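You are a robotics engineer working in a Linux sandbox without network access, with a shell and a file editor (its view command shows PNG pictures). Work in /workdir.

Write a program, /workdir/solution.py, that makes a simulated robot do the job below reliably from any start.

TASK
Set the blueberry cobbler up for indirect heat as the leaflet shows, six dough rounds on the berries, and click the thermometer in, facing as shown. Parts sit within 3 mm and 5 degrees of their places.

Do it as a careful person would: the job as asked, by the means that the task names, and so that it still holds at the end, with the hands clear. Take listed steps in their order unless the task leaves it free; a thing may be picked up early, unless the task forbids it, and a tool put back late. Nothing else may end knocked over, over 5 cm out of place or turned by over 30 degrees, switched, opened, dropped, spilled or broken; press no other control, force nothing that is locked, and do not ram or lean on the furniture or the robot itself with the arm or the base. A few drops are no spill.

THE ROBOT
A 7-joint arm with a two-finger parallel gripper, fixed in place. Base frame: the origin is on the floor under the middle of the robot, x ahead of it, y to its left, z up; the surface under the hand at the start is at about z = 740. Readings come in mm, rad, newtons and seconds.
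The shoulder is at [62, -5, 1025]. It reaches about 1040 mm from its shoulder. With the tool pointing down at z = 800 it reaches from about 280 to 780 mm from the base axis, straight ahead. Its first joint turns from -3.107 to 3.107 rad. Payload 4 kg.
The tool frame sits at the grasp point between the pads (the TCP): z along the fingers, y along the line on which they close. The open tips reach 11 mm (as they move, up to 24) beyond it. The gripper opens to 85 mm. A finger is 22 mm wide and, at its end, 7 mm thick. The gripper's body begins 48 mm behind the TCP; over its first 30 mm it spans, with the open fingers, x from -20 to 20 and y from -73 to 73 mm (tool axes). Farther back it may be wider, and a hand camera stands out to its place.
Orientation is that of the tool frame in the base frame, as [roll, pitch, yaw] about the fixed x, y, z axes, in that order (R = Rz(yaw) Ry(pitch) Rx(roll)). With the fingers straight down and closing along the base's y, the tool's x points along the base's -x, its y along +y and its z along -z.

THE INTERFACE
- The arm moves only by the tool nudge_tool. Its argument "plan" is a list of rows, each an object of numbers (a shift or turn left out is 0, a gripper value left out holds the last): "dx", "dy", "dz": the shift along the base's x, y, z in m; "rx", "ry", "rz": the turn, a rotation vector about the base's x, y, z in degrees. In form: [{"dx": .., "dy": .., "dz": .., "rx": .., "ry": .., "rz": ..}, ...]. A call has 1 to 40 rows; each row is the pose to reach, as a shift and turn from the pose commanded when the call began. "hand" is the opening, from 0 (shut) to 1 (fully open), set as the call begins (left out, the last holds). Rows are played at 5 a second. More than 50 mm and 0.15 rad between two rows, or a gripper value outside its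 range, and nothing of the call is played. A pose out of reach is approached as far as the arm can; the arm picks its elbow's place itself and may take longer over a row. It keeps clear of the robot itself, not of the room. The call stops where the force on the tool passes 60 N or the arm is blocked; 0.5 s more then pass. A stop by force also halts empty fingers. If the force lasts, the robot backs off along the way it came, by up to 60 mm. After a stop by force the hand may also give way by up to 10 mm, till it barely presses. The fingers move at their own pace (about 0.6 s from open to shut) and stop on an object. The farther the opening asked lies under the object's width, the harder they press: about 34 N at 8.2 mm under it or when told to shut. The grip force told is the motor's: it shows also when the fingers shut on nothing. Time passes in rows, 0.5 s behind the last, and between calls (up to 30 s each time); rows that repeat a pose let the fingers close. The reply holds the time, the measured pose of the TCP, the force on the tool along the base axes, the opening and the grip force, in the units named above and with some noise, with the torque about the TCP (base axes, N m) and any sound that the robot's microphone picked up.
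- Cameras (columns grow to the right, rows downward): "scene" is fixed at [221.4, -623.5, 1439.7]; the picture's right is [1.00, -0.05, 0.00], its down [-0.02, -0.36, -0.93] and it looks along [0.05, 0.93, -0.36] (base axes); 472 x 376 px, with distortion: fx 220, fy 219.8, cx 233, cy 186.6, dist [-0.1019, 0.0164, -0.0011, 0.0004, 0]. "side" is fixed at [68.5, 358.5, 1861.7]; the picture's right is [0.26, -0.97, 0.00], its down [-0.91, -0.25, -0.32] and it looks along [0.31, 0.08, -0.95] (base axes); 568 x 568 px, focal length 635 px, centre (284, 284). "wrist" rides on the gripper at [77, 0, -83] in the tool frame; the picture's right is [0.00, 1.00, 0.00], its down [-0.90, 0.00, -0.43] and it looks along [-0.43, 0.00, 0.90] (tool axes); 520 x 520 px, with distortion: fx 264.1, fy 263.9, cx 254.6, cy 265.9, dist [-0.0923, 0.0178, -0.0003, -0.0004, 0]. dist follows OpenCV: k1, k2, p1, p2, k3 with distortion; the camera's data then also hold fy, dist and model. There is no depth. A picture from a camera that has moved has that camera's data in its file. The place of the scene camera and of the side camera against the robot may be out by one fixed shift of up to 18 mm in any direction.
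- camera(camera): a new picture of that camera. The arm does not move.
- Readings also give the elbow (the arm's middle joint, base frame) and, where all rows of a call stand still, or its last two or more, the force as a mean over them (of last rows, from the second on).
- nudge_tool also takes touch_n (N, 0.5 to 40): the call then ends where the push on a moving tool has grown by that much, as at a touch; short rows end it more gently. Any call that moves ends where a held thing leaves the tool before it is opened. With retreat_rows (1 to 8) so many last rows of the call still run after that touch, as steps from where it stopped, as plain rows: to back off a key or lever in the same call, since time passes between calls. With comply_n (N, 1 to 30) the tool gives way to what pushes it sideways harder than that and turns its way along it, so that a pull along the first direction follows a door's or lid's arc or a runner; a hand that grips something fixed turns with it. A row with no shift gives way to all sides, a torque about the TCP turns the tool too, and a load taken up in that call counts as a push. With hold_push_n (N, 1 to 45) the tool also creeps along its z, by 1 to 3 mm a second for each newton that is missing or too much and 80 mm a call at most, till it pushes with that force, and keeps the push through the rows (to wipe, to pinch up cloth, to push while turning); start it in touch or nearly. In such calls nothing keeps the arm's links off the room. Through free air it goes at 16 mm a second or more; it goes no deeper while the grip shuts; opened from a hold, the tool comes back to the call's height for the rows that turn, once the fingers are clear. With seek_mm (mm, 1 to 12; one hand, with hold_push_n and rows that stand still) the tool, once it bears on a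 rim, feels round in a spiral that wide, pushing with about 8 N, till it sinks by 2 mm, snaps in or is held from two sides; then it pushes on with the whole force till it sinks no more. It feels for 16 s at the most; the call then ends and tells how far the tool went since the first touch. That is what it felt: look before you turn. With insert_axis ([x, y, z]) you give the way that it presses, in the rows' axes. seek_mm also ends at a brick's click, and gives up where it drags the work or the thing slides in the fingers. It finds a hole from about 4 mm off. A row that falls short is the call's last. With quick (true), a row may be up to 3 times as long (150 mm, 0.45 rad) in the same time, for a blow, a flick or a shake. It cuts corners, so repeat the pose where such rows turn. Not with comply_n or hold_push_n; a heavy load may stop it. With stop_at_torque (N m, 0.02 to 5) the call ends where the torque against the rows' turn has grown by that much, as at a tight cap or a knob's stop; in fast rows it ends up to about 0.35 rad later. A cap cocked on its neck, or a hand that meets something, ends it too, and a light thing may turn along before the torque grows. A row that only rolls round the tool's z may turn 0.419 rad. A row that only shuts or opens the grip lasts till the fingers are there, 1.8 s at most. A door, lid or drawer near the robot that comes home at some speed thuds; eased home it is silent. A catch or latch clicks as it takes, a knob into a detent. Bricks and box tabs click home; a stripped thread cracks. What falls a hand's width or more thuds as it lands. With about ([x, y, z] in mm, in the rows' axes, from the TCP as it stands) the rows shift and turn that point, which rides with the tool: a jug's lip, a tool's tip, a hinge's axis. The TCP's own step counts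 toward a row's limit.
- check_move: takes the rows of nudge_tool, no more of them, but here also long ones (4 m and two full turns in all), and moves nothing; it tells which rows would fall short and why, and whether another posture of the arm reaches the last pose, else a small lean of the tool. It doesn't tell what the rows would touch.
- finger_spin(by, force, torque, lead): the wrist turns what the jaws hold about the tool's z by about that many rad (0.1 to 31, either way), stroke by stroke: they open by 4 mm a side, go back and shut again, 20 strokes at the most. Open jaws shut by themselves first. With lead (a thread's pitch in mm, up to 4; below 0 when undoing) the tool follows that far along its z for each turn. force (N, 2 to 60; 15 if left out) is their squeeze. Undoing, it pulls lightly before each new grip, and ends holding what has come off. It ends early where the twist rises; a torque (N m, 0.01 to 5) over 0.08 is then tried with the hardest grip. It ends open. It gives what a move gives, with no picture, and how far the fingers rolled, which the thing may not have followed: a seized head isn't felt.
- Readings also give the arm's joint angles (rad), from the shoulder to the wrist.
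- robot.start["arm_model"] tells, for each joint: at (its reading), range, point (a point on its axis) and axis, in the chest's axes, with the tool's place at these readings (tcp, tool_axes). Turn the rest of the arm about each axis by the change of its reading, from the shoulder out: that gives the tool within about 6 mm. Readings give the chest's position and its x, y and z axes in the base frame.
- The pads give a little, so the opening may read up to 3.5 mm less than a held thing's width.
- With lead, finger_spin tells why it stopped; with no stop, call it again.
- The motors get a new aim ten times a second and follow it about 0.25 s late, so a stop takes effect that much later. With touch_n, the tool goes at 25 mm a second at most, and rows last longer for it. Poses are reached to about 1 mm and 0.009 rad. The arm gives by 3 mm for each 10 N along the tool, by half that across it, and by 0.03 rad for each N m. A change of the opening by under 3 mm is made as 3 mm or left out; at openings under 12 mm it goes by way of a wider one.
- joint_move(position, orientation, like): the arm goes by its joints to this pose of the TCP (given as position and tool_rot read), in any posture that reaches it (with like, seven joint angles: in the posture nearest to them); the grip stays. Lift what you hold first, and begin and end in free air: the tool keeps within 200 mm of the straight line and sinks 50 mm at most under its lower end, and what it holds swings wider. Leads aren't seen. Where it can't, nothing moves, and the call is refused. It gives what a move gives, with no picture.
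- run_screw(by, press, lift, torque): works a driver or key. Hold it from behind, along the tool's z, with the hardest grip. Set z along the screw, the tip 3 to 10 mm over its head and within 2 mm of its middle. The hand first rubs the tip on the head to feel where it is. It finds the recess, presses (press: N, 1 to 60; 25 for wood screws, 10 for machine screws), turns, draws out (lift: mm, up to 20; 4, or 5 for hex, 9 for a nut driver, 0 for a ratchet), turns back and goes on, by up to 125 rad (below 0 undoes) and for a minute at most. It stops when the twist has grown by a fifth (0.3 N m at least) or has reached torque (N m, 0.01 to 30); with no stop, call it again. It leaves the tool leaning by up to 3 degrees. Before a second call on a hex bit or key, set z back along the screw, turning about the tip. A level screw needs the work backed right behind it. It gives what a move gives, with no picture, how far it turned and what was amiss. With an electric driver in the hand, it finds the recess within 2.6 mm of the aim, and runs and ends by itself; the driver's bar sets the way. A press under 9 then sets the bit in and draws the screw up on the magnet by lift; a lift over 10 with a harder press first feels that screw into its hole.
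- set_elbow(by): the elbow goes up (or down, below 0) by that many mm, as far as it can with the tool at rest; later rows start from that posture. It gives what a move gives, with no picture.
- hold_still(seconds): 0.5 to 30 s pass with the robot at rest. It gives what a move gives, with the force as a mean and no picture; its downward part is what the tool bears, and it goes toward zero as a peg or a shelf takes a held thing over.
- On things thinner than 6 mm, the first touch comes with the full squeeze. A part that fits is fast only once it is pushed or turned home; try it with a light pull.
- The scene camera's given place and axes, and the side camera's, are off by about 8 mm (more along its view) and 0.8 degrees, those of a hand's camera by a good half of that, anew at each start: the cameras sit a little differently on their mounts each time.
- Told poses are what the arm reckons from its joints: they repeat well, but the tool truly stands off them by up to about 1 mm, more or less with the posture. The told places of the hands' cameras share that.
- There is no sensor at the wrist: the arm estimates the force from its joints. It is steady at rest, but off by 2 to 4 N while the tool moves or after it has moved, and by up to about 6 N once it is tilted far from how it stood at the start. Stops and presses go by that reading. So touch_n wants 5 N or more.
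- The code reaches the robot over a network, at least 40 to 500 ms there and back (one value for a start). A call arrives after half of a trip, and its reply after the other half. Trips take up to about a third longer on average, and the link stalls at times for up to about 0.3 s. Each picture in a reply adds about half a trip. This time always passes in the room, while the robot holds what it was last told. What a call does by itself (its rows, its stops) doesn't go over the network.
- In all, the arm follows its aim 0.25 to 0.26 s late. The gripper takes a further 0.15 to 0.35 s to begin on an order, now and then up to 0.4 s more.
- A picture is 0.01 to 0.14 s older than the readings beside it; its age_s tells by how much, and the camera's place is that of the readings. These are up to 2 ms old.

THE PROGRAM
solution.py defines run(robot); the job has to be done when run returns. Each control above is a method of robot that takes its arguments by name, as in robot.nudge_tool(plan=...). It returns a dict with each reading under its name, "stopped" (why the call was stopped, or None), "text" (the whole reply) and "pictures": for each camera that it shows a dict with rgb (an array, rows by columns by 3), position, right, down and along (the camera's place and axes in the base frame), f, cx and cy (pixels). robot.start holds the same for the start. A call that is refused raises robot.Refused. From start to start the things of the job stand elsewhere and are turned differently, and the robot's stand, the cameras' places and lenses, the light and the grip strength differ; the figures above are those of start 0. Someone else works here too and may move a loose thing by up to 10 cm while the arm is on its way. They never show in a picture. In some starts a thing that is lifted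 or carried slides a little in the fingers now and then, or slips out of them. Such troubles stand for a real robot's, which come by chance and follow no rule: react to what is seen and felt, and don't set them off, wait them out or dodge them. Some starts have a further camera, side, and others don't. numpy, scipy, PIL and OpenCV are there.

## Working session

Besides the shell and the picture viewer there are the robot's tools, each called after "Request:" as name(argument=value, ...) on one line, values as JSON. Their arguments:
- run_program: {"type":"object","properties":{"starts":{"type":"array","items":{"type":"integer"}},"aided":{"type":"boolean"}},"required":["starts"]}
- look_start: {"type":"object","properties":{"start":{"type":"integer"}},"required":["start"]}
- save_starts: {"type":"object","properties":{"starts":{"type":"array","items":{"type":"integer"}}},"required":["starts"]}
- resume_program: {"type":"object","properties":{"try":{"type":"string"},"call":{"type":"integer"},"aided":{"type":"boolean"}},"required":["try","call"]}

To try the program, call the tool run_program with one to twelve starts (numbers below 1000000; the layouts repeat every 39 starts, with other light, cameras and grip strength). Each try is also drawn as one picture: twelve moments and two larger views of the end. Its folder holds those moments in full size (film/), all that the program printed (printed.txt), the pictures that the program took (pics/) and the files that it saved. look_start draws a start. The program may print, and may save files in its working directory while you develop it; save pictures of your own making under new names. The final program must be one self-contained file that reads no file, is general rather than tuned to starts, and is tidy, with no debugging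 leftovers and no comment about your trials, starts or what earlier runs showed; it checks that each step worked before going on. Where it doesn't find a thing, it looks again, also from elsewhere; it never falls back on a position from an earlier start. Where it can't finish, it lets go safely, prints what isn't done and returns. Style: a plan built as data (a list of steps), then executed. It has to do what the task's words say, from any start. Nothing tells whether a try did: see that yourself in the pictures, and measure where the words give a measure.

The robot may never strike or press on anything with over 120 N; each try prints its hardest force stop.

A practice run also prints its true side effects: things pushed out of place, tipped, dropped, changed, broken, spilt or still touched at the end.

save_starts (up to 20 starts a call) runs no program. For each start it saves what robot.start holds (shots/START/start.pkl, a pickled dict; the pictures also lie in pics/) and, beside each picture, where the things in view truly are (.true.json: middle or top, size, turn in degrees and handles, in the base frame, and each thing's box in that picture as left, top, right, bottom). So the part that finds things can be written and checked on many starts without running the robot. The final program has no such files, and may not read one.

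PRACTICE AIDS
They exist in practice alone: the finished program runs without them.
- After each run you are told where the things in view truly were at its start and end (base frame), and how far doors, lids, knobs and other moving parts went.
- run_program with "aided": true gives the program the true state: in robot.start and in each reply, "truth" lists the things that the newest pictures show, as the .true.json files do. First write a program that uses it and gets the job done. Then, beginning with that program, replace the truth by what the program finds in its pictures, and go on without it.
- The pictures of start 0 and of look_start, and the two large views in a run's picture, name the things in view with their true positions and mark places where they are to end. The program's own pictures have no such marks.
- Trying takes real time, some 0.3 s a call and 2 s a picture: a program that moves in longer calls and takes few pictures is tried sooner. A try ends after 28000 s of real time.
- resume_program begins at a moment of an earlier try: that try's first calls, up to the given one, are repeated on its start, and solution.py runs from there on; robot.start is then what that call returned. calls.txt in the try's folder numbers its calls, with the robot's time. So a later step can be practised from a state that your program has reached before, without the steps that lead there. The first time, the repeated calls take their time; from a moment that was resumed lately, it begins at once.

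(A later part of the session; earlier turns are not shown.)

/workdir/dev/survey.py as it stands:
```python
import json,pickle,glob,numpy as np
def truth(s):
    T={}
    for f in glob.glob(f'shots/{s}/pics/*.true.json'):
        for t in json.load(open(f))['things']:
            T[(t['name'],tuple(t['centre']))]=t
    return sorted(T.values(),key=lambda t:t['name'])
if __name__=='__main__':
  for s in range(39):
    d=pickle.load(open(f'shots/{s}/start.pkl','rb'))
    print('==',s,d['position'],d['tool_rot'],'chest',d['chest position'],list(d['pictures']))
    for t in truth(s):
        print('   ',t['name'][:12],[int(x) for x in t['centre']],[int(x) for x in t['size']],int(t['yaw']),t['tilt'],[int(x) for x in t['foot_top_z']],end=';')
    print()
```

View /workdir/dev/sheet0.png

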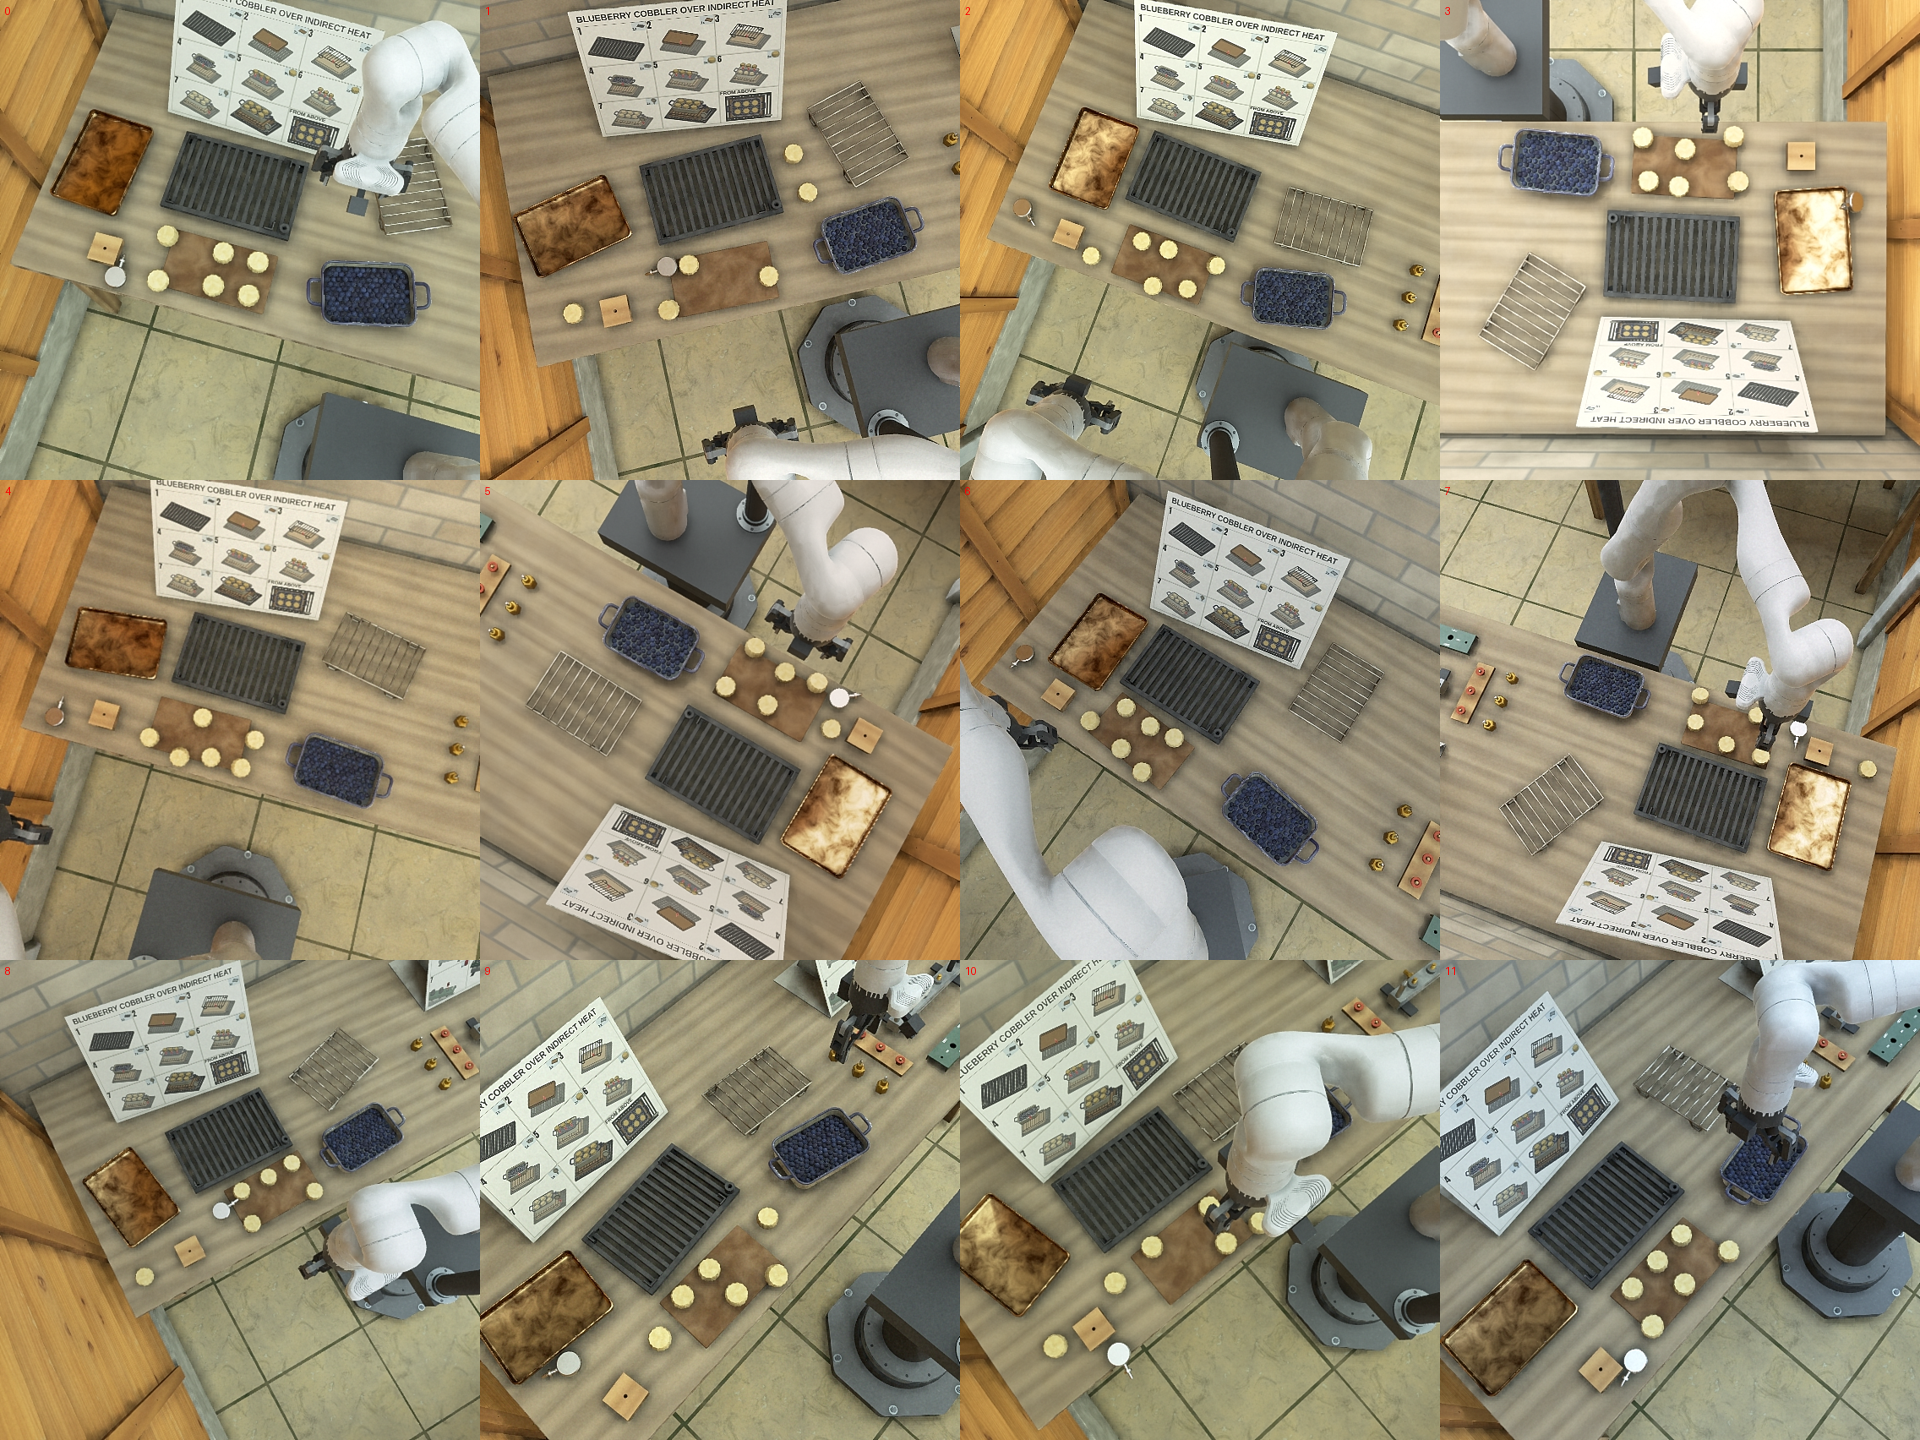

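```bash
cd /workdir; python3 dev/survey.py | tail -n 18 | sed 's/\[44, 44, 20\]//g; s/   */ /g' | cut -c1-1200; for s in $(seq 0 38); do ls shots/$s/pics/000_side.png >/dev/null 2>&1 || echo "no side $s"; done
```

```text
== 30 [170.0, -438.5, 1056.3] [3.142, 0.0, 3.141] chest [-0.1, 0.0, 1024.6] ['scene', 'wrist', 'side']
 blueberry di [228, -280, 766] [255, 130, 52] -174 0 [740, 792]; dough round [710, -209, 750] -78 0 [740, 760]; dough round [546, -204, 758] -157 0 [748, 768]; dough round [470, -204, 758] -134 0 [748, 768]; dough round [648, -278, 758] 93 0 [748, 768]; dough round [630, -192, 758] -87 0 [748, 768]; dough round [564, -286, 758] -109 0 [748, 768]; gas valve [-50, -435, 764] [26, 30, 48] -146 0 [740, 788]; gas valve [-50, -365, 764] [26, 30, 48] -163 0 [740, 788]; gas valve [-50, -295, 764] [26, 30, 48] 180 0 [740, 788]; grate thermo [890, -233, 748] [46, 16, 77] -92 91 [739, 756]; heat shield [815, -415, 750] [230, 160, 20] -85 0 [740, 760]; iron baking [530, -440, 757] [292, 192, 34] -179 0 [740, 774]; peg board [-135, -365, 753] [50, 170, 26] 180 0 [740, 766]; wire trivet [232, -514, 755] [219, 149, 30] -163 0 [740, 770];
== 31 [258.9, -379.9, 1038.2] [-3.141, 0.0, -3.142] chest [-0.1, -0.0, 1025.0] ['scene', 'wrist', 'side']
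 blueberry di [109, -253, 766] [255, 130, 52] -11 0 [740, 792]; dough round [573, -197, 758] 96 24 [738, 777]; dough round [450, -169, 756] 85 17 [739, 772]; dough round [328, -188, 755] 25 15 [738, 772]; dough round [531, -280, 758] -111 0 [748, 768]; dough round [455, -280, 758] -88 0 [748, 768]; dough round [323, -292, 754] -156 13 [738, 771]; floured boar [455, -243, 744] [230, 130, 8] -180 0 [740, 748]; grate thermo [398, -281, 756] [46, 16, 77] 136 91 [747, 764]; heat shield [716, -429, 750] [230, 160, 20] -85 0 [740, 760]; iron baking [447, -442, 757] [292, 192, 34] -177 0 [740, 774]; leaflet [504, -695, 873] [420, 193, 265] 175 0 [740, 1005]; wire trivet [131, -548, 755] [219, 149, 30] -160 0 [740, 770];
== 32 [484.0, -154.2, 1012.3] [-3.142, 0.0, 3.142] chest [-0.2, 0.1, 1024.8] ['scene', 'wrist', 'side']
 blueberry di [237, -244, 766] [255, 130, 52] 179 0 [740, 792]; dough round [624, -207, 758] -53 0 [748, 768]; dough round [513, -186, 758] 36 0 [748, 768]; dough round [438, -209, 758] -136 0 [748, 768]; dough round [595, -298, 758] 155 0 [748, 768]; dough round [511, -259, 758] -74 0 [748, 768]; dough round [436, -283, 758] -67 0 [748, 768]; floured boar [513, -249, 744] [230, 130, 8] 178 0 [740, 748]; grate thermo [795, -204, 748] [46, 16, 77] 35 91 [739, 756]; heat shield [765, -419, 750] [230, 160, 20] 107 0 [740, 760]; iron baking [485, -447, 757] [292, 192, 34] -178 0 [740, 774]; wire trivet [120, -510, 755] [219, 149, 30] -42 0 [740, 770]; wooden block [745, -231, 751] [60, 60, 22] 164 0 [740, 762];
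== 33 [355.2, 291.9, 1015.7] [3.141, 0.0, 3.142] chest [-0.0, -0.1, 1024.8] ['scene', 'wrist', 'side']
 blueberry di [294, 151, 766] [255, 130, 52] -87 0 [740, 792]; dough round [218, 520, 756] 1 18 [739, 772]; dough round [320, 323, 756] -99 20 [738, 775]; dough round [226, 343, 757] -119 22 [736, 778]; dough round [239, 607, 750] 13 0 [740, 760]; dough round [330, 445, 758] 4 0 [748, 768]; dough round [432, 191, 750] 66 0 [740, 760]; floured boar [293, 444, 744] [230, 130, 8] -88 0 [740, 748]; grate thermo [324, 563, 754] [46, 16, 77] 151 101 [737, 772]; heat shield [476, 747, 750] [230, 160, 20] 177 0 [740, 760]; iron baking [493, 437, 757] [292, 192, 34] -87 0 [740, 774]; leaflet [724, 463, 873] [420, 193, 265] -89 0 [740, 1005]; wire trivet [621, 51, 755] [219, 149, 30] -28 0 [740, 770];
== 34 [104.1, 447.7, 1014.6] [3.138, 0.001, -3.142] chest [-0.0, -0.0, 1024.8] ['scene', 'wrist', 'side']
 blueberry di [346, 117, 766] [255, 130, 52] -84 0 [740, 792]; dough round [308, 472, 758] -95 0 [748, 768]; dough round [372, 608, 750] -176 0 [740, 760]; dough round [381, 392, 758] -161 0 [748, 768]; dough round [382, 466, 758] -26 0 [748, 768]; dough round [496, 213, 750] 148 0 [740, 760]; dough round [293, 402, 758] -166 0 [748, 768]; floured boar [338, 393, 744] [230, 130, 8] -95 0 [740, 748]; grate thermo [357, 818, 748] [46, 16, 77] 80 91 [739, 756]; heat shield [540, 724, 750] [230, 160, 20] 0 0 [740, 760]; iron baking [556, 425, 757] [292, 192, 34] -90 0 [740, 774]; wire trivet [626, 45, 755] [219, 149, 30] -173 0 [740, 770]; wooden block [325, 685, 751] [60, 60, 22] -90 0 [740, 762];
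== 35 [240.5, 413.2, 1054.5] [-3.142, 0.0, -3.14] chest [0.1, -0.1, 1025.0] ['scene', 'wrist', 'side']
 blueberry di [317, 27, 766] [255, 130, 52] 101 0 [740, 792]; dough round [317, 345, 758] -25 0 [748, 768]; dough round [325, 837, 750] -174 0 [740, 760]; dough round [242, 364, 758] -113 0 [748, 768]; dough round [289, 591, 750] -51 0 [740, 760]; dough round [330, 413, 758] 5 0 [748, 768]; dough round [274, 239, 750] -137 0 [740, 760]; floured boar [293, 411, 744] [230, 130, 8] -87 0 [740, 748]; grate thermo [238, 422, 756] [46, 16, 77] 36 91 [747, 764]; heat shield [493, 724, 750] [230, 160, 20] 4 0 [740, 760]; iron baking [494, 422, 757] [292, 192, 34] 84 0 [740, 774]; wire trivet [525, 131, 755] [219, 149, 30] -96 0 [740, 770]; wooden block [275, 685, 751] [60, 60, 22] -90 0 [740, 762];
== 36 [439.0, -319.7, 986.7] [-3.141, 0.0, -3.142] chest [0.2, 0.0, 1024.8] ['scene', 'wrist', 'side']
 blueberry di [237, -260, 766] [255, 130, 52] -180 0 [740, 792]; dough round [624, -203, 758] -179 0 [748, 768]; dough round [541, -163, 755] -64 15 [738, 772]; dough round [423, -151, 750] 157 0 [740, 760]; dough round [645, -268, 758] 143 0 [748, 768]; dough round [704, -192, 750] 24 0 [740, 760]; dough round [463, -265, 758] -101 0 [748, 768]; floured boar [549, -240, 744] [230, 130, 8] -179 0 [740, 748]; grate thermo [892, -244, 748] [46, 16, 77] -39 91 [739, 756]; heat shield [803, -411, 750] [230, 160, 20] 179 0 [740, 760]; iron baking [516, -443, 757] [292, 192, 34] -179 0 [740, 774]; leaflet [541, -688, 873] [420, 193, 265] 177 0 [740, 1005]; wire trivet [157, -461, 755] [219, 149, 30] -7 0 [740, 770]; wooden block [785, -225, 751] [60, 60, 22] -180 0 [740, 762];
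== 37 [465.5, 14.6, 1047.7] [3.141, 0.002, 3.141] chest [-0.0, -0.1, 1024.8] ['scene', 'wrist', 'side']
 blueberry di [143, -268, 766] [255, 130, 52] 179 0 [740, 792]; dough round [638, -194, 754] -108 13 [738, 770]; dough round [555, -168, 755] -48 17 [737, 774]; dough round [259, -425, 750] -54 0 [740, 760]; dough round [719, -326, 750] 0 0 [740, 760]; dough round [505, -280, 758] -88 0 [748, 768]; dough round [429, -280, 758] -65 0 [748, 768]; floured boar [505, -243, 744] [230, 130, 8] -180 0 [740, 748]; grate thermo [831, -274, 748] [46, 16, 77] -140 91 [739, 756]; heat shield [827, -486, 750] [230, 160, 20] -93 0 [740, 760]; iron baking [523, -423, 757] [292, 192, 34] -179 0 [740, 774]; wire trivet [98, -585, 755] [219, 149, 30] -89 0 [740, 770];
== 38 [445.9, 112.8, 1016.6] [3.141, 0.0, 3.141] chest [0.1, -0.1, 1024.7] ['scene', 'wrist', 'side']
 blueberry di [307, 69, 766] [255, 130, 52] 91 0 [740, 792]; dough round [241, 614, 750] -176 0 [740, 760]; dough round [236, 491, 758] -158 0 [748, 768]; dough round [315, 369, 758] 174 0 [748, 768]; dough round [305, 438, 758] 73 0 [748, 768]; dough round [221, 369, 756] -10 20 [738, 774]; dough round [291, 238, 750] 174 0 [740, 760]; gas valve [415, -150, 764] [26, 30, 48] -73 0 [740, 788]; gas valve [485, -150, 764] [26, 30, 48] -56 0 [740, 788]; gas valve [345, -150, 764] [26, 30, 48] -90 0 [740, 788]; grate thermo [332, 565, 755] [46, 16, 77] 31 90 [747, 763]; heat shield [455, 704, 750] [230, 160, 20] -166 0 [740, 760]; iron baking [480, 435, 757] [292, 192, 34] -90 0 [740, 774]; sealing wash [473, -235, 762] [23, 22, 4] -90 0 [760, 764]; sealing wash [415, -235, 762] [23, 22, 4] -90 0 [760, 764]; wire trivet [566, 102, 755] [219, 149, 30] -172 0 [740, 770];
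```

```bash
cd /workdir; cat > dev/base.py <<'E'
import numpy as np, cv2, json, pickle
from scipy.spatial.transform import Rotation as Rot
A=np.array
def unit(v): v=A(v,float); return v/np.linalg.norm(v)
CAM_P=A([77.,0,-83]); CAM_R=A([[0,1,0],[-0.9027,0,-0.4303],[-0.4303,0,0.9027]]).T
class Arm:
    def __init__(s,robot):
        s.robot=robot; s.take(robot.start); s.p=s.mp.copy(); s.R=s.mR.copy()
    def take(s,r):
        s.r=r; s.mp=A(r['position'],float); s.mR=Rot.from_euler('xyz',r['tool_rot']).as_matrix(); return r
    def go(s,p,R=None,step=45,hold=0,**kw):
        R=s.R if R is None else R
        d=A(p,float)-s.p; w=Rot.from_matrix(R@s.R.T).as_rotvec()
        n=int(max(1,np.ceil(np.linalg.norm(d)/step),np.ceil(np.linalg.norm(w)/0.14)))
        rows=[]
        for i in list(range(1,n+1))+[n]*hold:
            a=d*i/n/1000; b=np.degrees(w*i/n)
            rows.append(dict(dx=a[0],dy=a[1],dz=a[2],rx=b[0],ry=b[1],rz=b[2]))
        r=s.take(s.robot.nudge_tool(plan=[{k:float(v) for k,v in x.items()} for x in rows],**kw))
        s.p=A(p,float); s.R=R
        print('go',np.round(p,1),'->',s.mp,'stopped',r['stopped'],'F',r['wrist_force'],'t',r['time_s'],'q',r['joint angles'])
        if r['stopped'] or np.linalg.norm(s.mp-s.p)>4: s.p=s.mp.copy(); s.R=s.mR.copy(); print(r['text'])
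        return r
    def cam(s,name,c='wrist'):
        r=s.take(s.robot.camera(camera=c)); pic=r['pictures'][c]
        pickle.dump(r,open(name+'.pkl','wb')); cv2.imwrite(name+'.png',pic['rgb'][...,::-1]); return pic
def down(yaw_deg):
    "fingers down; yaw 0: camera on the -x side looking to +x"
    return Rot.from_euler('z',yaw_deg,degrees=True).as_matrix()@np.diag([-1.,1,-1])
def tilt(yaw,deg):
    "fingers lean towards heading yaw by deg"
    return Rot.from_euler('z',yaw,degrees=True).as_matrix()@Rot.from_euler('y',-deg,degrees=True).as_matrix()@np.diag([-1.,1,-1])
def look(target,R,dist,up=0):
    "TCP so that the camera sees target at dist, up degrees above its axis"
    ray=R@CAM_R@A([0,-np.sin(np.radians(up)),np.cos(np.radians(up))])
    return A(target,float)-ray*dist-R@CAM_P
E
cat dev/base.py > solution.py; cat >> solution.py <<'E'
def run(robot):
    a=Arm(robot)
    print(robot.start.get('truth'))
    r=a.go([463,400,1051],down(0)); print(r['text']); print(r.keys(), list(r['pictures']))
    R=tilt(-3,40)
    a.go(look([740,498,873],R,330,12),R); a.cam('leaf_all')
    for i,y in enumerate([620,498,376]):
        for j,(x,z) in enumerate([(760,930),(715,810)]):
            a.go(look([x,y,z],R,190,15),R); a.cam(f'leaf_{i}{j}')
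    a.go([463,400,1000],down(0))
    for n,t in dict(grate=[545,508,770],socket=[470,385,770],dish=[369,182,790],trivet=[638,142,770],therm=[289,696,750],shield=[521,812,750]).items():
        R=down(0 if n!='shield' else 60)
        a.go(look(t,R,230,15),R); a.cam(n)
        a.go(look(t,R,150,15),R); a.cam(n+'_near')
        a.go(a.p+[0,0,80])
E
```

```text
(no output)
```

Request:
run_program(starts=[0], aided=true)

```text
start 0: the program crashed; ended at 4 s after 3 calls; force stops 0; side effects: none; picture: runs/004_start0/film.png
truly, at the start (base frame, mm): iron baking grate middle [545.0, 508.0, 757.0], turned -91.0 degrees; heat shield middle [521.0, 812.0, 750.0], turned 176.0 degrees; wire trivet middle [638.0, 142.0, 755.0], turned -156.0 degrees; blueberry dish middle [369.0, 182.0, 766.0], turned -77.0 degrees; dough round middle [288.0, 606.0, 758.0], turned 1.0 degrees; dough round middle [308.0, 491.0, 758.0], turned -68.0 degrees; dough round middle [307.0, 415.0, 758.0], turned -45.0 degrees; dough round middle [388.0, 617.0, 755.0], turned 38.0 degrees; dough round middle [382.0, 491.0, 758.0], turned 1.0 degrees; dough round middle [381.0, 415.0, 758.0], turned 24.0 degrees; grate thermometer middle [289.0, 696.0, 748.0], turned -92.0 degrees; floured board middle [345.0, 491.0, 744.0], turned -91.0 degrees; leaflet middle [772.0, 498.0, 873.0], turned -93.0 degrees
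truly, at the end (base frame, mm): iron baking grate middle [545.0, 508.0, 757.0], turned -91.0 degrees; heat shield middle [521.0, 812.0, 750.0], turned 176.0 degrees; wire trivet middle [638.0, 142.0, 755.0], turned -156.0 degrees; blueberry dish middle [369.0, 182.0, 766.0], turned -77.0 degrees; dough round middle [288.0, 606.0, 758.0], turned 1.0 degrees; dough round middle [308.0, 491.0, 758.0], turned -68.0 degrees; dough round middle [307.0, 415.0, 758.0], turned -45.0 degrees; dough round middle [388.0, 617.0, 755.0], turned 38.0 degrees; dough round middle [382.0, 491.0, 758.0], turned 1.0 degrees; dough round middle [381.0, 415.0, 758.0], turned 24.0 degrees; grate thermometer middle [289.0, 696.0, 748.0], turned -92.0 degrees; leaflet middle [772.0, 498.0, 873.0], turned -93.0 degrees; floured board middle [345.0, 491.0, 744.0], turned -91.0 degrees
ugh round', 'centre': [388.0, 617.0, 755.0], 'size': [44.0, 44.0, 20.0], 'yaw': 38.0, 'tilt': 16, 'foot_top_z': [737.0, 773.0]}, {'name': 'dough round', 'centre': [382.0, 491.0, 758.0], 'size': [44.0, 44.0, 20.0], 'yaw': 1.0, 'tilt': 0, 'foot_top_z': [748.0, 768.0]}, {'name': 'dough round', 'centre': [381.0, 415.0, 758.0], 'size': [44.0, 44.0, 20.0], 'yaw': 24.0, 'tilt': 0, 'foot_top_z': [748.0, 768.0]}, {'name': 'grate thermometer', 'centre': [289.0, 696.0, 748.0], 'size': [46.0, 16.0, 77.0], 'yaw': -92.0, 'tilt': 91, 'foot_top_z': [739.0, 756.0]}, {'name': 'floured board', 'centre': [345.0, 491.0, 744.0], 'size': [230.0, 130.0, 8.0], 'yaw': -91.0, 'tilt': 0, 'foot_top_z': [740.0, 748.0]}, {'name': 'leaflet', 'centre': [772.0, 498.0, 873.0], 'size': [420.0, 193.0, 265.0], 'yaw': -93.0, 'tilt': 0, 'foot_top_z': [740.0, 1005.0]}]
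go [ 463  400 1051] -> [ 462.4  400.3 1050.4] stopped None F [-0.9, -2.2, -0.8] t 1.2 q [0.66, 0.667, -0.284, 0.916, 0.176, 1.581, 2.258]
time_s: 1.2
position: [462.4, 400.3, 1050.4]
tool_rot: [-3.138, 0.0, 3.141]
wrist_force: [-0.9, -2.2, -0.8]
ft_torque: [0.24, -0.28, -0.06]
opening: 85.3
gripper_force: 0.0
joint angles: [0.66, 0.667, -0.284, 0.916, 0.176, 1.581, 2.258]
elbow: [268.1, 154.0, 1356.0]
joints allow a turn about the tool's z of: [5.76, -0.873]
chest position: [-0.1, -0.1, 1024.7]
chest axes: [[1.0, 0.0, 0.0], [0.0, 1.0, 0.0], [0.0, 0.0, 1.0]]
dict_keys(['stopped', 'text', 'time_s', 'position', 'tool_rot', 'wrist_force', 'ft_torque', 'opening', 'gripper_force', 'joint angles', 'elbow', "joints allow a turn about the tool's z of", 'chest position', 'chest axes', 'truth', 'pictures']) []
go [ 587.3  506.  1055.3] -> [ 587.9  505.  1055.5] stopped None F [-2.4, -0.5, -0.2] t 4.0 q [0.991, 0.787, -0.023, 0.878, 0.67, 1.175, 1.916]
Traceback (most recent call last):
  File "solution.py", line 42, in run
    a.go(look([740,498,873],R,330,12),R); a.cam('leaf_all')
                                          ~~~~~^^^^^^^^^^^^
  File "solution.py", line 25, in cam
    r=s.take(s.robot.camera(camera=c)); pic=r['pictures'][c]
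  File "solution.py", line 10, in take
    s.r=r; s.mp=A(r['position'],float); s.mR=Rot.from_euler('xyz',r['tool_rot']).as_matrix(); return r
                  ~^^^^^^^^^^^^
KeyError: 'position'
```

```bash
cd /workdir; sed -i 's/r=s.take(s.robot.camera(camera=c)); pic/r=s.robot.camera(camera=c); pic/' dev/base.py solution.py; cat runs/004_start0/calls.txt; ls runs/004_start0 runs/004_start0/*/
```

```text
1 1.2 s nudge_tool
2 4.0 s nudge_tool
3 4.1 s camera
runs/004_start0:
calls.txt
film
film.png
pics
printed.txt
solution.py

runs/004_start0/film/:
00_0s.png
01_0s.png
02_0s.png
03_0s.png
04_0s.png
05_0s.png
06_4s.png
07_4s.png
08_4s.png
09_4s.png
10_4s.png
11_4s.png

runs/004_start0/pics/:
000_scene.json
000_scene.png
000_side.json
000_side.png
000_wrist.json
000_wrist.png
003_wrist.json
003_wrist.png
```

Request:
run_program(starts=[0], aided=true)

```text
start 0: the program ran to its end; ended at 59 s after 46 calls; force stops 0; side effects: none; picture: runs/005_start0/film.png
truly, at the start (base frame, mm): iron baking grate middle [545.0, 508.0, 757.0], turned -91.0 degrees; heat shield middle [521.0, 812.0, 750.0], turned 176.0 degrees; wire trivet middle [638.0, 142.0, 755.0], turned -156.0 degrees; blueberry dish middle [369.0, 182.0, 766.0], turned -77.0 degrees; dough round middle [288.0, 606.0, 758.0], turned 1.0 degrees; dough round middle [308.0, 491.0, 758.0], turned -68.0 degrees; dough round middle [307.0, 415.0, 758.0], turned -45.0 degrees; dough round middle [388.0, 617.0, 755.0], turned 38.0 degrees; dough round middle [382.0, 491.0, 758.0], turned 1.0 degrees; dough round middle [381.0, 415.0, 758.0], turned 24.0 degrees; grate thermometer middle [289.0, 696.0, 748.0], turned -92.0 degrees; floured board middle [345.0, 491.0, 744.0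], turned -91.0 degrees; leaflet middle [772.0, 498.0, 873.0], turned -93.0 degrees
truly, at the end (base frame, mm): iron baking grate middle [545.0, 508.0, 757.0], turned -91.0 degrees; heat shield middle [521.0, 812.0, 750.0], turned 176.0 degrees; wire trivet middle [638.0, 142.0, 755.0], turned -156.0 degrees; blueberry dish middle [369.0, 182.0, 766.0], turned -77.0 degrees; dough round middle [288.0, 606.0, 758.0], turned 1.0 degrees; dough round middle [308.0, 491.0, 758.0], turned -68.0 degrees; dough round middle [307.0, 415.0, 758.0], turned -45.0 degrees; dough round middle [388.0, 617.0, 755.0], turned 38.0 degrees; dough round middle [382.0, 491.0, 758.0], turned 1.0 degrees; dough round middle [381.0, 415.0, 758.0], turned 24.0 degrees; grate thermometer middle [289.0, 696.0, 748.0], turned -92.0 degrees; wooden block middle [325.0, 735.0, 751.0], turned -90.0 degrees; floured board middle [345.0, 491.0, 744.0], turned -91.0 degrees
ce: 0.0
joint angles: [1.175, 1.283, 0.401, 0.082, -0.389, 1.765, 1.998]
elbow: [221.0, 371.1, 1142.1]
out of reach, approached as far as the arm can: row 1 (row 1: joint 4 at its end (1 is at the shoulder); short by 21.0 mm and 0.0 rad)
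joints allow a turn about the tool's z of: [5.061, -1.047]
chest position: [-0.1, -0.1, 1024.7]
chest axes: [[1.0, 0.0, 0.0], [0.0, 1.0, 0.0], [0.0, 0.0, 1.0]]
go [538.6 842.4 893.2] -> [349.4 659.4 895.7] stopped None F [0.4, -0.8, -0.1] t 54.2 q [1.164, 1.3, 0.429, 0.042, -0.426, 1.78, 2.009]
time_s: 54.2
position: [349.4, 659.4, 895.7]
tool_rot: [3.119, 0.009, -3.128]
wrist_force: [0.4, -0.8, -0.1]
ft_torque: [-0.1, 0.0, 0.02]
opening: 85.3
gripper_force: 0.1
joint angles: [1.164, 1.3, 0.429, 0.042, -0.426, 1.78, 2.009]
elbow: [225.9, 371.1, 1134.8]
out of reach, approached as far as the arm can: row 1 (row 1: joint 4 at its end (1 is at the shoulder); short by 31.0 mm and 0.122 rad)
joints allow a turn about the tool's z of: [5.061, -1.047]
chest position: [-0.1, -0.1, 1024.7]
chest axes: [[1.0, 0.0, 0.0], [0.0, 1.0, 0.0], [0.0, 0.0, 1.0]]
go [545.8 855.  814.5] -> [350.3 660.2 894.7] stopped None F [-0.6, -1.0, -2.5] t 55.8 q [1.161, 1.306, 0.429, 0.03, -0.428, 1.782, 2.016]
time_s: 55.8
position: [350.3, 660.2, 894.7]
tool_rot: [3.117, 0.01, -3.119]
wrist_force: [-0.6, -1.0, -2.5]
ft_torque: [-0.12, -0.15, 0.03]
opening: 85.3
gripper_force: 0.0
joint angles: [1.161, 1.306, 0.429, 0.03, -0.428, 1.782, 2.016]
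elbow: [227.2, 371.1, 1132.1]
out of reach, approached as far as the arm can: row 1 (row 1: joint 4 at its end (1 is at the shoulder); short by 34.0 mm and 0.122 rad)
joints allow a turn about the tool's z of: [5.061, -0.873]
chest position: [-0.1, -0.1, 1024.7]
chest axes: [[1.0, 0.0, 0.0], [0.0, 1.0, 0.0], [0.0, 0.0, 1.0]]
go [350.3 660.2 974.7] -> [349.4 657.6 913.4] stopped None F [-0.4, 0.1, -2.5] t 58.6 q [1.166, 1.276, 0.527, 0.035, -0.52, 1.801, 2.018]
time_s: 58.6
position: [349.4, 657.6, 913.4]
tool_rot: [3.112, 0.016, -3.119]
wrist_force: [-0.4, 0.1, -2.5]
ft_torque: [-0.25, -0.03, -0.13]
opening: 85.3
gripper_force: 0.1
joint angles: [1.166, 1.276, 0.527, 0.035, -0.52, 1.801, 2.018]
elbow: [225.1, 367.9, 1144.0]
out of reach, approached as far as the arm can: row 1 (row 1: joint 4 at its end (1 is at the shoulder); short by 21.0 mm and 0.0 rad)
joints allow a turn about the tool's z of: [5.061, -0.873]
chest position: [-0.1, -0.1, 1024.7]
chest axes: [[1.0, 0.0, 0.0], [0.0, 1.0, 0.0], [0.0, 0.0, 1.0]]
```

```bash
cd /workdir; ls runs/005_start0; grep '^go' runs/005_start0/printed.txt | cut -c1-170; cd runs/005_start0; python3 -c "
from PIL import Image
im=Image.open('leaf_all.png').rotate(180).resize((1300,1300),Image.LANCZOS); im.save('/workdir/dev/v.png')
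W=Image.new('RGB',(1560,1040))
for i in range(3):
  for j in range(2):
    W.paste(Image.open(f'leaf_{i}{j}.png').rotate(180),(i*520,j*520))
W.save('/workdir/dev/v2.png')
"
```

```text
calls.txt
dish.pkl
dish.png
dish_near.pkl
dish_near.png
film
film.png
grate.pkl
grate.png
grate_near.pkl
grate_near.png
leaf_00.pkl
leaf_00.png
leaf_01.pkl
leaf_01.png
leaf_10.pkl
leaf_10.png
leaf_11.pkl
leaf_11.png
leaf_20.pkl
leaf_20.png
leaf_21.pkl
leaf_21.png
leaf_all.pkl
leaf_all.png
pics
printed.txt
shield.pkl
shield.png
shield_near.pkl
shield_near.png
socket.pkl
socket.png
socket_near.pkl
socket_near.png
solution.py
therm.pkl
therm.png
therm_near.pkl
therm_near.png
trivet.pkl
trivet.png
trivet_near.pkl
trivet_near.png
go [ 463  400 1051] -> [ 463.   400.2 1051.3] stopped None F [-0.5, -1.9, -0.4] t 1.2 q [0.658, 0.667, -0.284, 0.913, 0.176, 1.583, 2.258]
go [ 587.3  506.  1055.3] -> [ 587.   506.6 1056. ] stopped None F [-3.2, 0.0, -1.4] t 3.1 q [0.993, 0.791, -0.024, 0.866, 0.667, 1.183, 1.916]
go [ 725.8  621.8 1036.8] -> [ 650.8  558.5 1045.8] stopped None F [-1.4, -2.0, 0.7] t 5.5 q [0.967, 1.199, 0.162, 0.026, 0.415, 1.503, 2.215]
go [680.8 621.8 916.8] -> [ 654.5  567.2 1023.9] stopped None F [-1.8, -1.1, 1.0] t 7.5 q [0.974, 1.225, 0.241, 0.04, 0.346, 1.468, 2.19]
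go [ 725.8  499.8 1036.8] -> [ 725.6  500.3 1037.2] stopped None F [-2.4, -1.2, -1.4] t 9.0 q [0.831, 1.199, 0.206, 0.047, 0.312, 1.421, 2.32]
go [680.8 499.8 916.8] -> [680.9 499.6 917.4] stopped None F [-2.0, -1.0, -1.3] t 11.3 q [0.974, 1.03, 0.278, 0.838, 0.398, 0.887, 2.019]
go [ 725.8  377.8 1036.8] -> [ 726.   378.1 1036.8] stopped None F [-1.7, -1.1, -1.3] t 13.8 q [0.771, 0.784, 0.194, 0.948, 0.386, 0.909, 2.258]
go [680.8 377.8 916.8] -> [682.3 377.5 917.6] stopped None F [-0.8, 0.1, -0.5] t 16.1 q [0.906, 0.817, 0.318, 1.309, 0.461, 0.576, 2.016]
go [ 463  400 1000] -> [463.3 400.1 999.8] stopped None F [-0.1, -1.1, -0.7] t 18.9 q [0.745, 0.658, -0.068, 1.07, 0.04, 1.412, 2.334]
go [580.1 508.  913.2] -> [564.9 493.7 923.7] stopped None F [-2.6, -3.2, -1.4] t 21.2 q [0.771, 1.269, -0.028, 0.037, 0.026, 1.833, 2.367]
go [594.7 508.  834.5] -> [579.7 499.8 873.5] stopped None F [-2.0, -1.6, -1.3] t 24.2 q [0.768, 1.339, 0.171, 0.028, -0.168, 1.765, 2.377]
go [579.7 499.8 953.5] -> [578.4 498.3 892.6] stopped None F [-0.6, -0.3, -2.3] t 26.7 q [0.768, 1.311, 0.232, 0.03, -0.23, 1.784, 2.379]
go [505.1 385.  913.2] -> [504.4 384.3 913.7] stopped None F [-1.7, -0.9, -2.4] t 29.0 q [0.826, 0.764, 0.239, 1.161, -0.182, 1.232, 2.552]
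go [519.7 385.  834.5] -> [520.2 385.4 835.1] stopped None F [-0.9, -1.1, -0.5] t 30.3 q [0.791, 0.878, 0.202, 1.197, -0.183, 1.082, 2.567]
go [519.7 385.  914.5] -> [519.3 384.5 915.3] stopped None F [-0.1, -1.9, -1.8] t 31.6 q [0.798, 0.792, 0.225, 1.098, -0.173, 1.265, 2.557]
go [404.1 182.  933.2] -> [404.7 182.8 933.7] stopped None F [-0.9, -1.1, -0.4] t 34.2 q [0.689, 0.323, 0.272, 1.871, -0.112, 0.962, 2.775]
go [418.7 182.  854.5] -> [418.7 182.5 855.3] stopped None F [-1.4, -1.8, -0.6] t 35.6 q [0.623, 0.478, 0.22, 1.941, -0.159, 0.74, 2.833]
go [418.7 182.  934.5] -> [418.9 181.9 934.8] stopped None F [-0.6, -1.2, 0.2] t 37.6 q [0.628, 0.344, 0.222, 1.829, -0.098, 0.977, 2.777]
go [673.1 142.  913.2] -> [673.3 142.6 914.4] stopped None F [-1.0, -2.6, -0.7] t 40.3 q [0.264, 0.874, 0.098, 0.923, -0.084, 1.347, 2.96]
go [687.7 142.  834.5] -> [686.9 141.8 835.7] stopped None F [-0.2, -1.0, -1.2] t 41.8 q [0.262, 0.981, 0.11, 0.96, -0.105, 1.208, 2.978]
go [687.7 142.  914.5] -> [687.  142.5 915.5] stopped None F [-0.3, -1.3, -2.1] t 43.1 q [0.253, 0.913, 0.098, 0.84, -0.084, 1.391, 2.962]
go [324.1 696.  893.2] -> [351.1 652.5 895.6] stopped None F [-1.0, -1.0, -1.3] t 47.6 q [1.15, 1.307, 0.152, 0.033, -0.155, 1.796, 1.995]
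go [338.7 696.  814.5] -> [347.9 660.7 876.9] stopped None F [-1.0, -1.7, -0.2] t 49.4 q [1.164, 1.33, 0.202, 0.037, -0.195, 1.765, 1.986]
go [347.9 660.7 956.9] -> [347. 658. 896.] stopped None F [-2.9, -1.7, -1.6] t 52.9 q [1.175, 1.283, 0.401, 0.082, -0.389, 1.765, 1.998]
go [538.6 842.4 893.2] -> [349.4 659.4 895.7] stopped None F [0.4, -0.8, -0.1] t 54.2 q [1.164, 1.3, 0.429, 0.042, -0.426, 1.78, 2.009]
go [545.8 855.  814.5] -> [350.3 660.2 894.7] stopped None F [-0.6, -1.0, -2.5] t 55.8 q [1.161, 1.306, 0.429, 0.03, -0.428, 1.782, 2.016]
go [350.3 660.2 974.7] -> [349.4 657.6 913.4] stopped None F [-0.4, 0.1, -2.5] t 58.6 q [1.166, 1.276, 0.527, 0.035, -0.52, 1.801, 2.018]
```

View /workdir/dev/v.png

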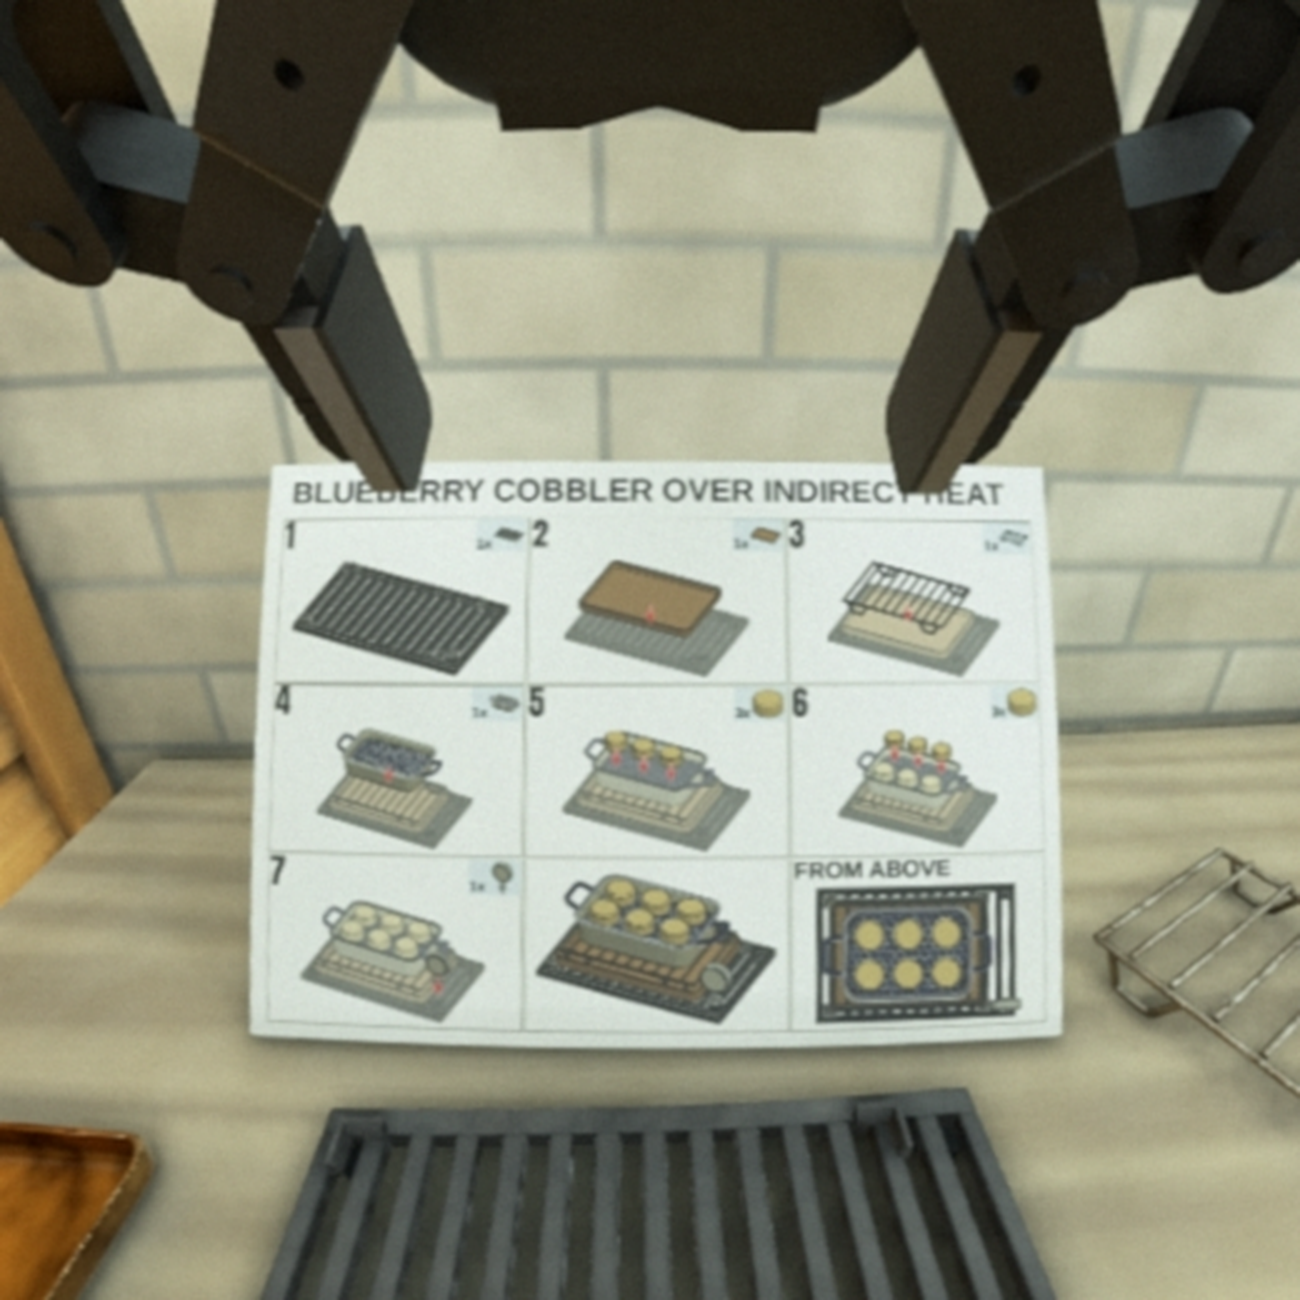

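View /workdir/dev/v2.png

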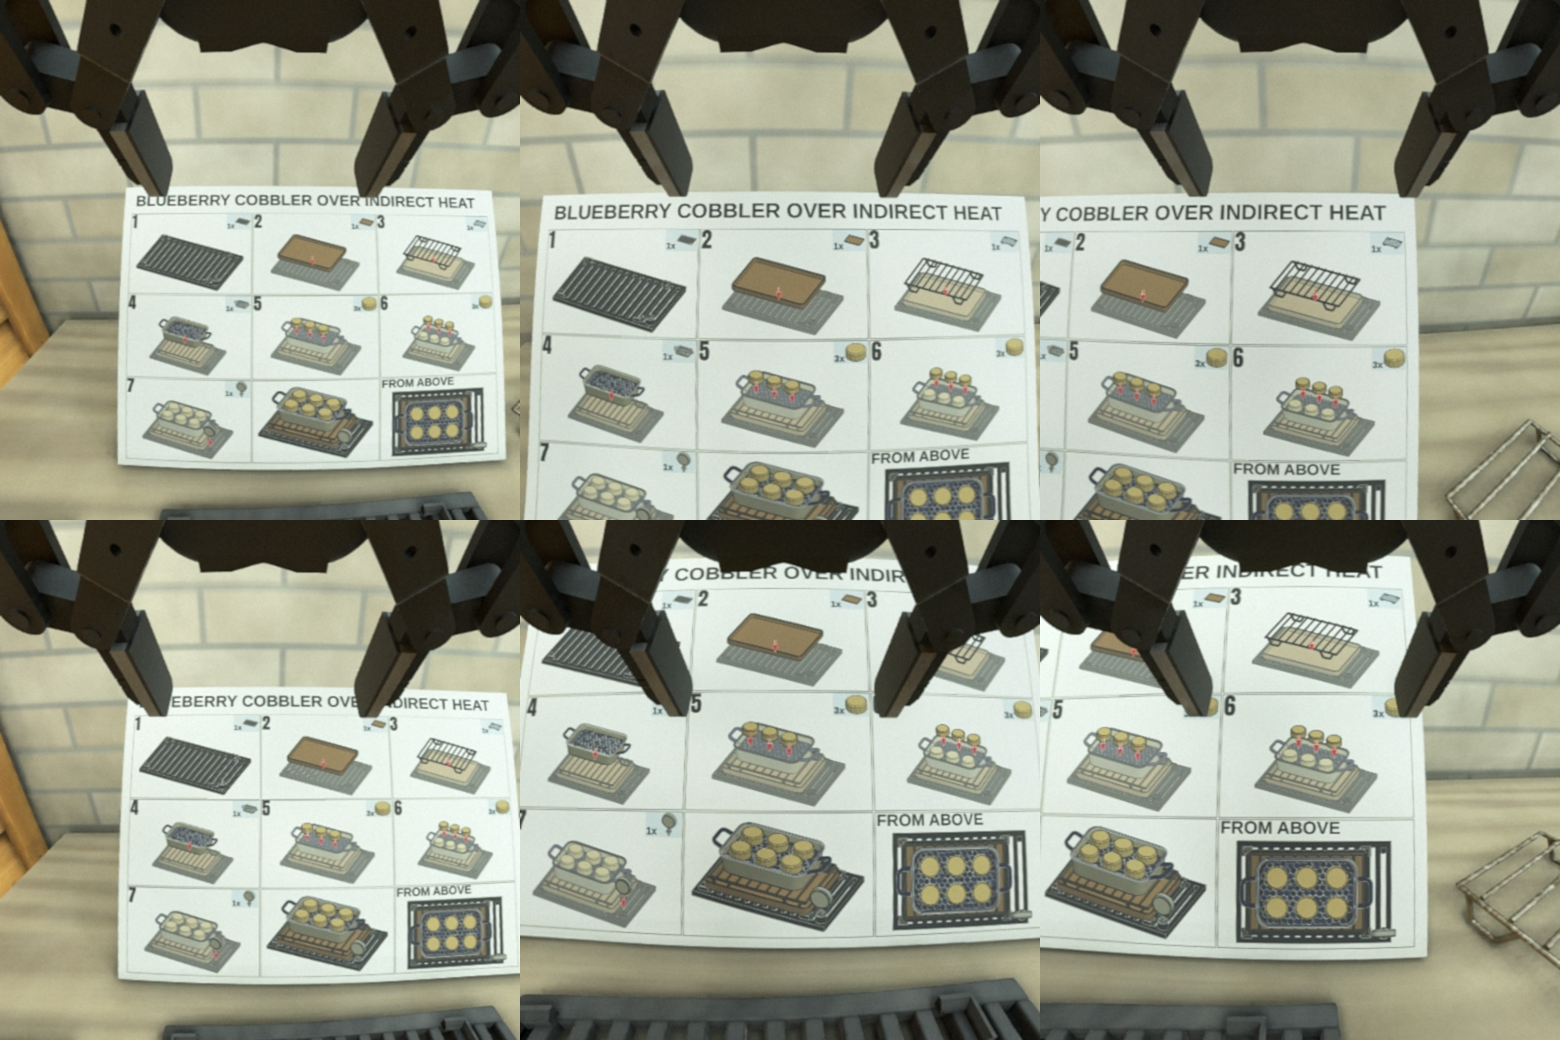

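```bash
cd /workdir/runs/005_start0; python3 -c "
from PIL import Image
W=Image.new('RGB',(1950,1300))
for i,n in enumerate(['grate','socket_near','dish_near','trivet_near','therm_near','dish']):
    W.paste(Image.open(n+'.png').resize((650,650),Image.LANCZOS),(i%3*650,i//3*650))
W.save('/workdir/dev/v2.png')
"
```

```text
(no output)
```

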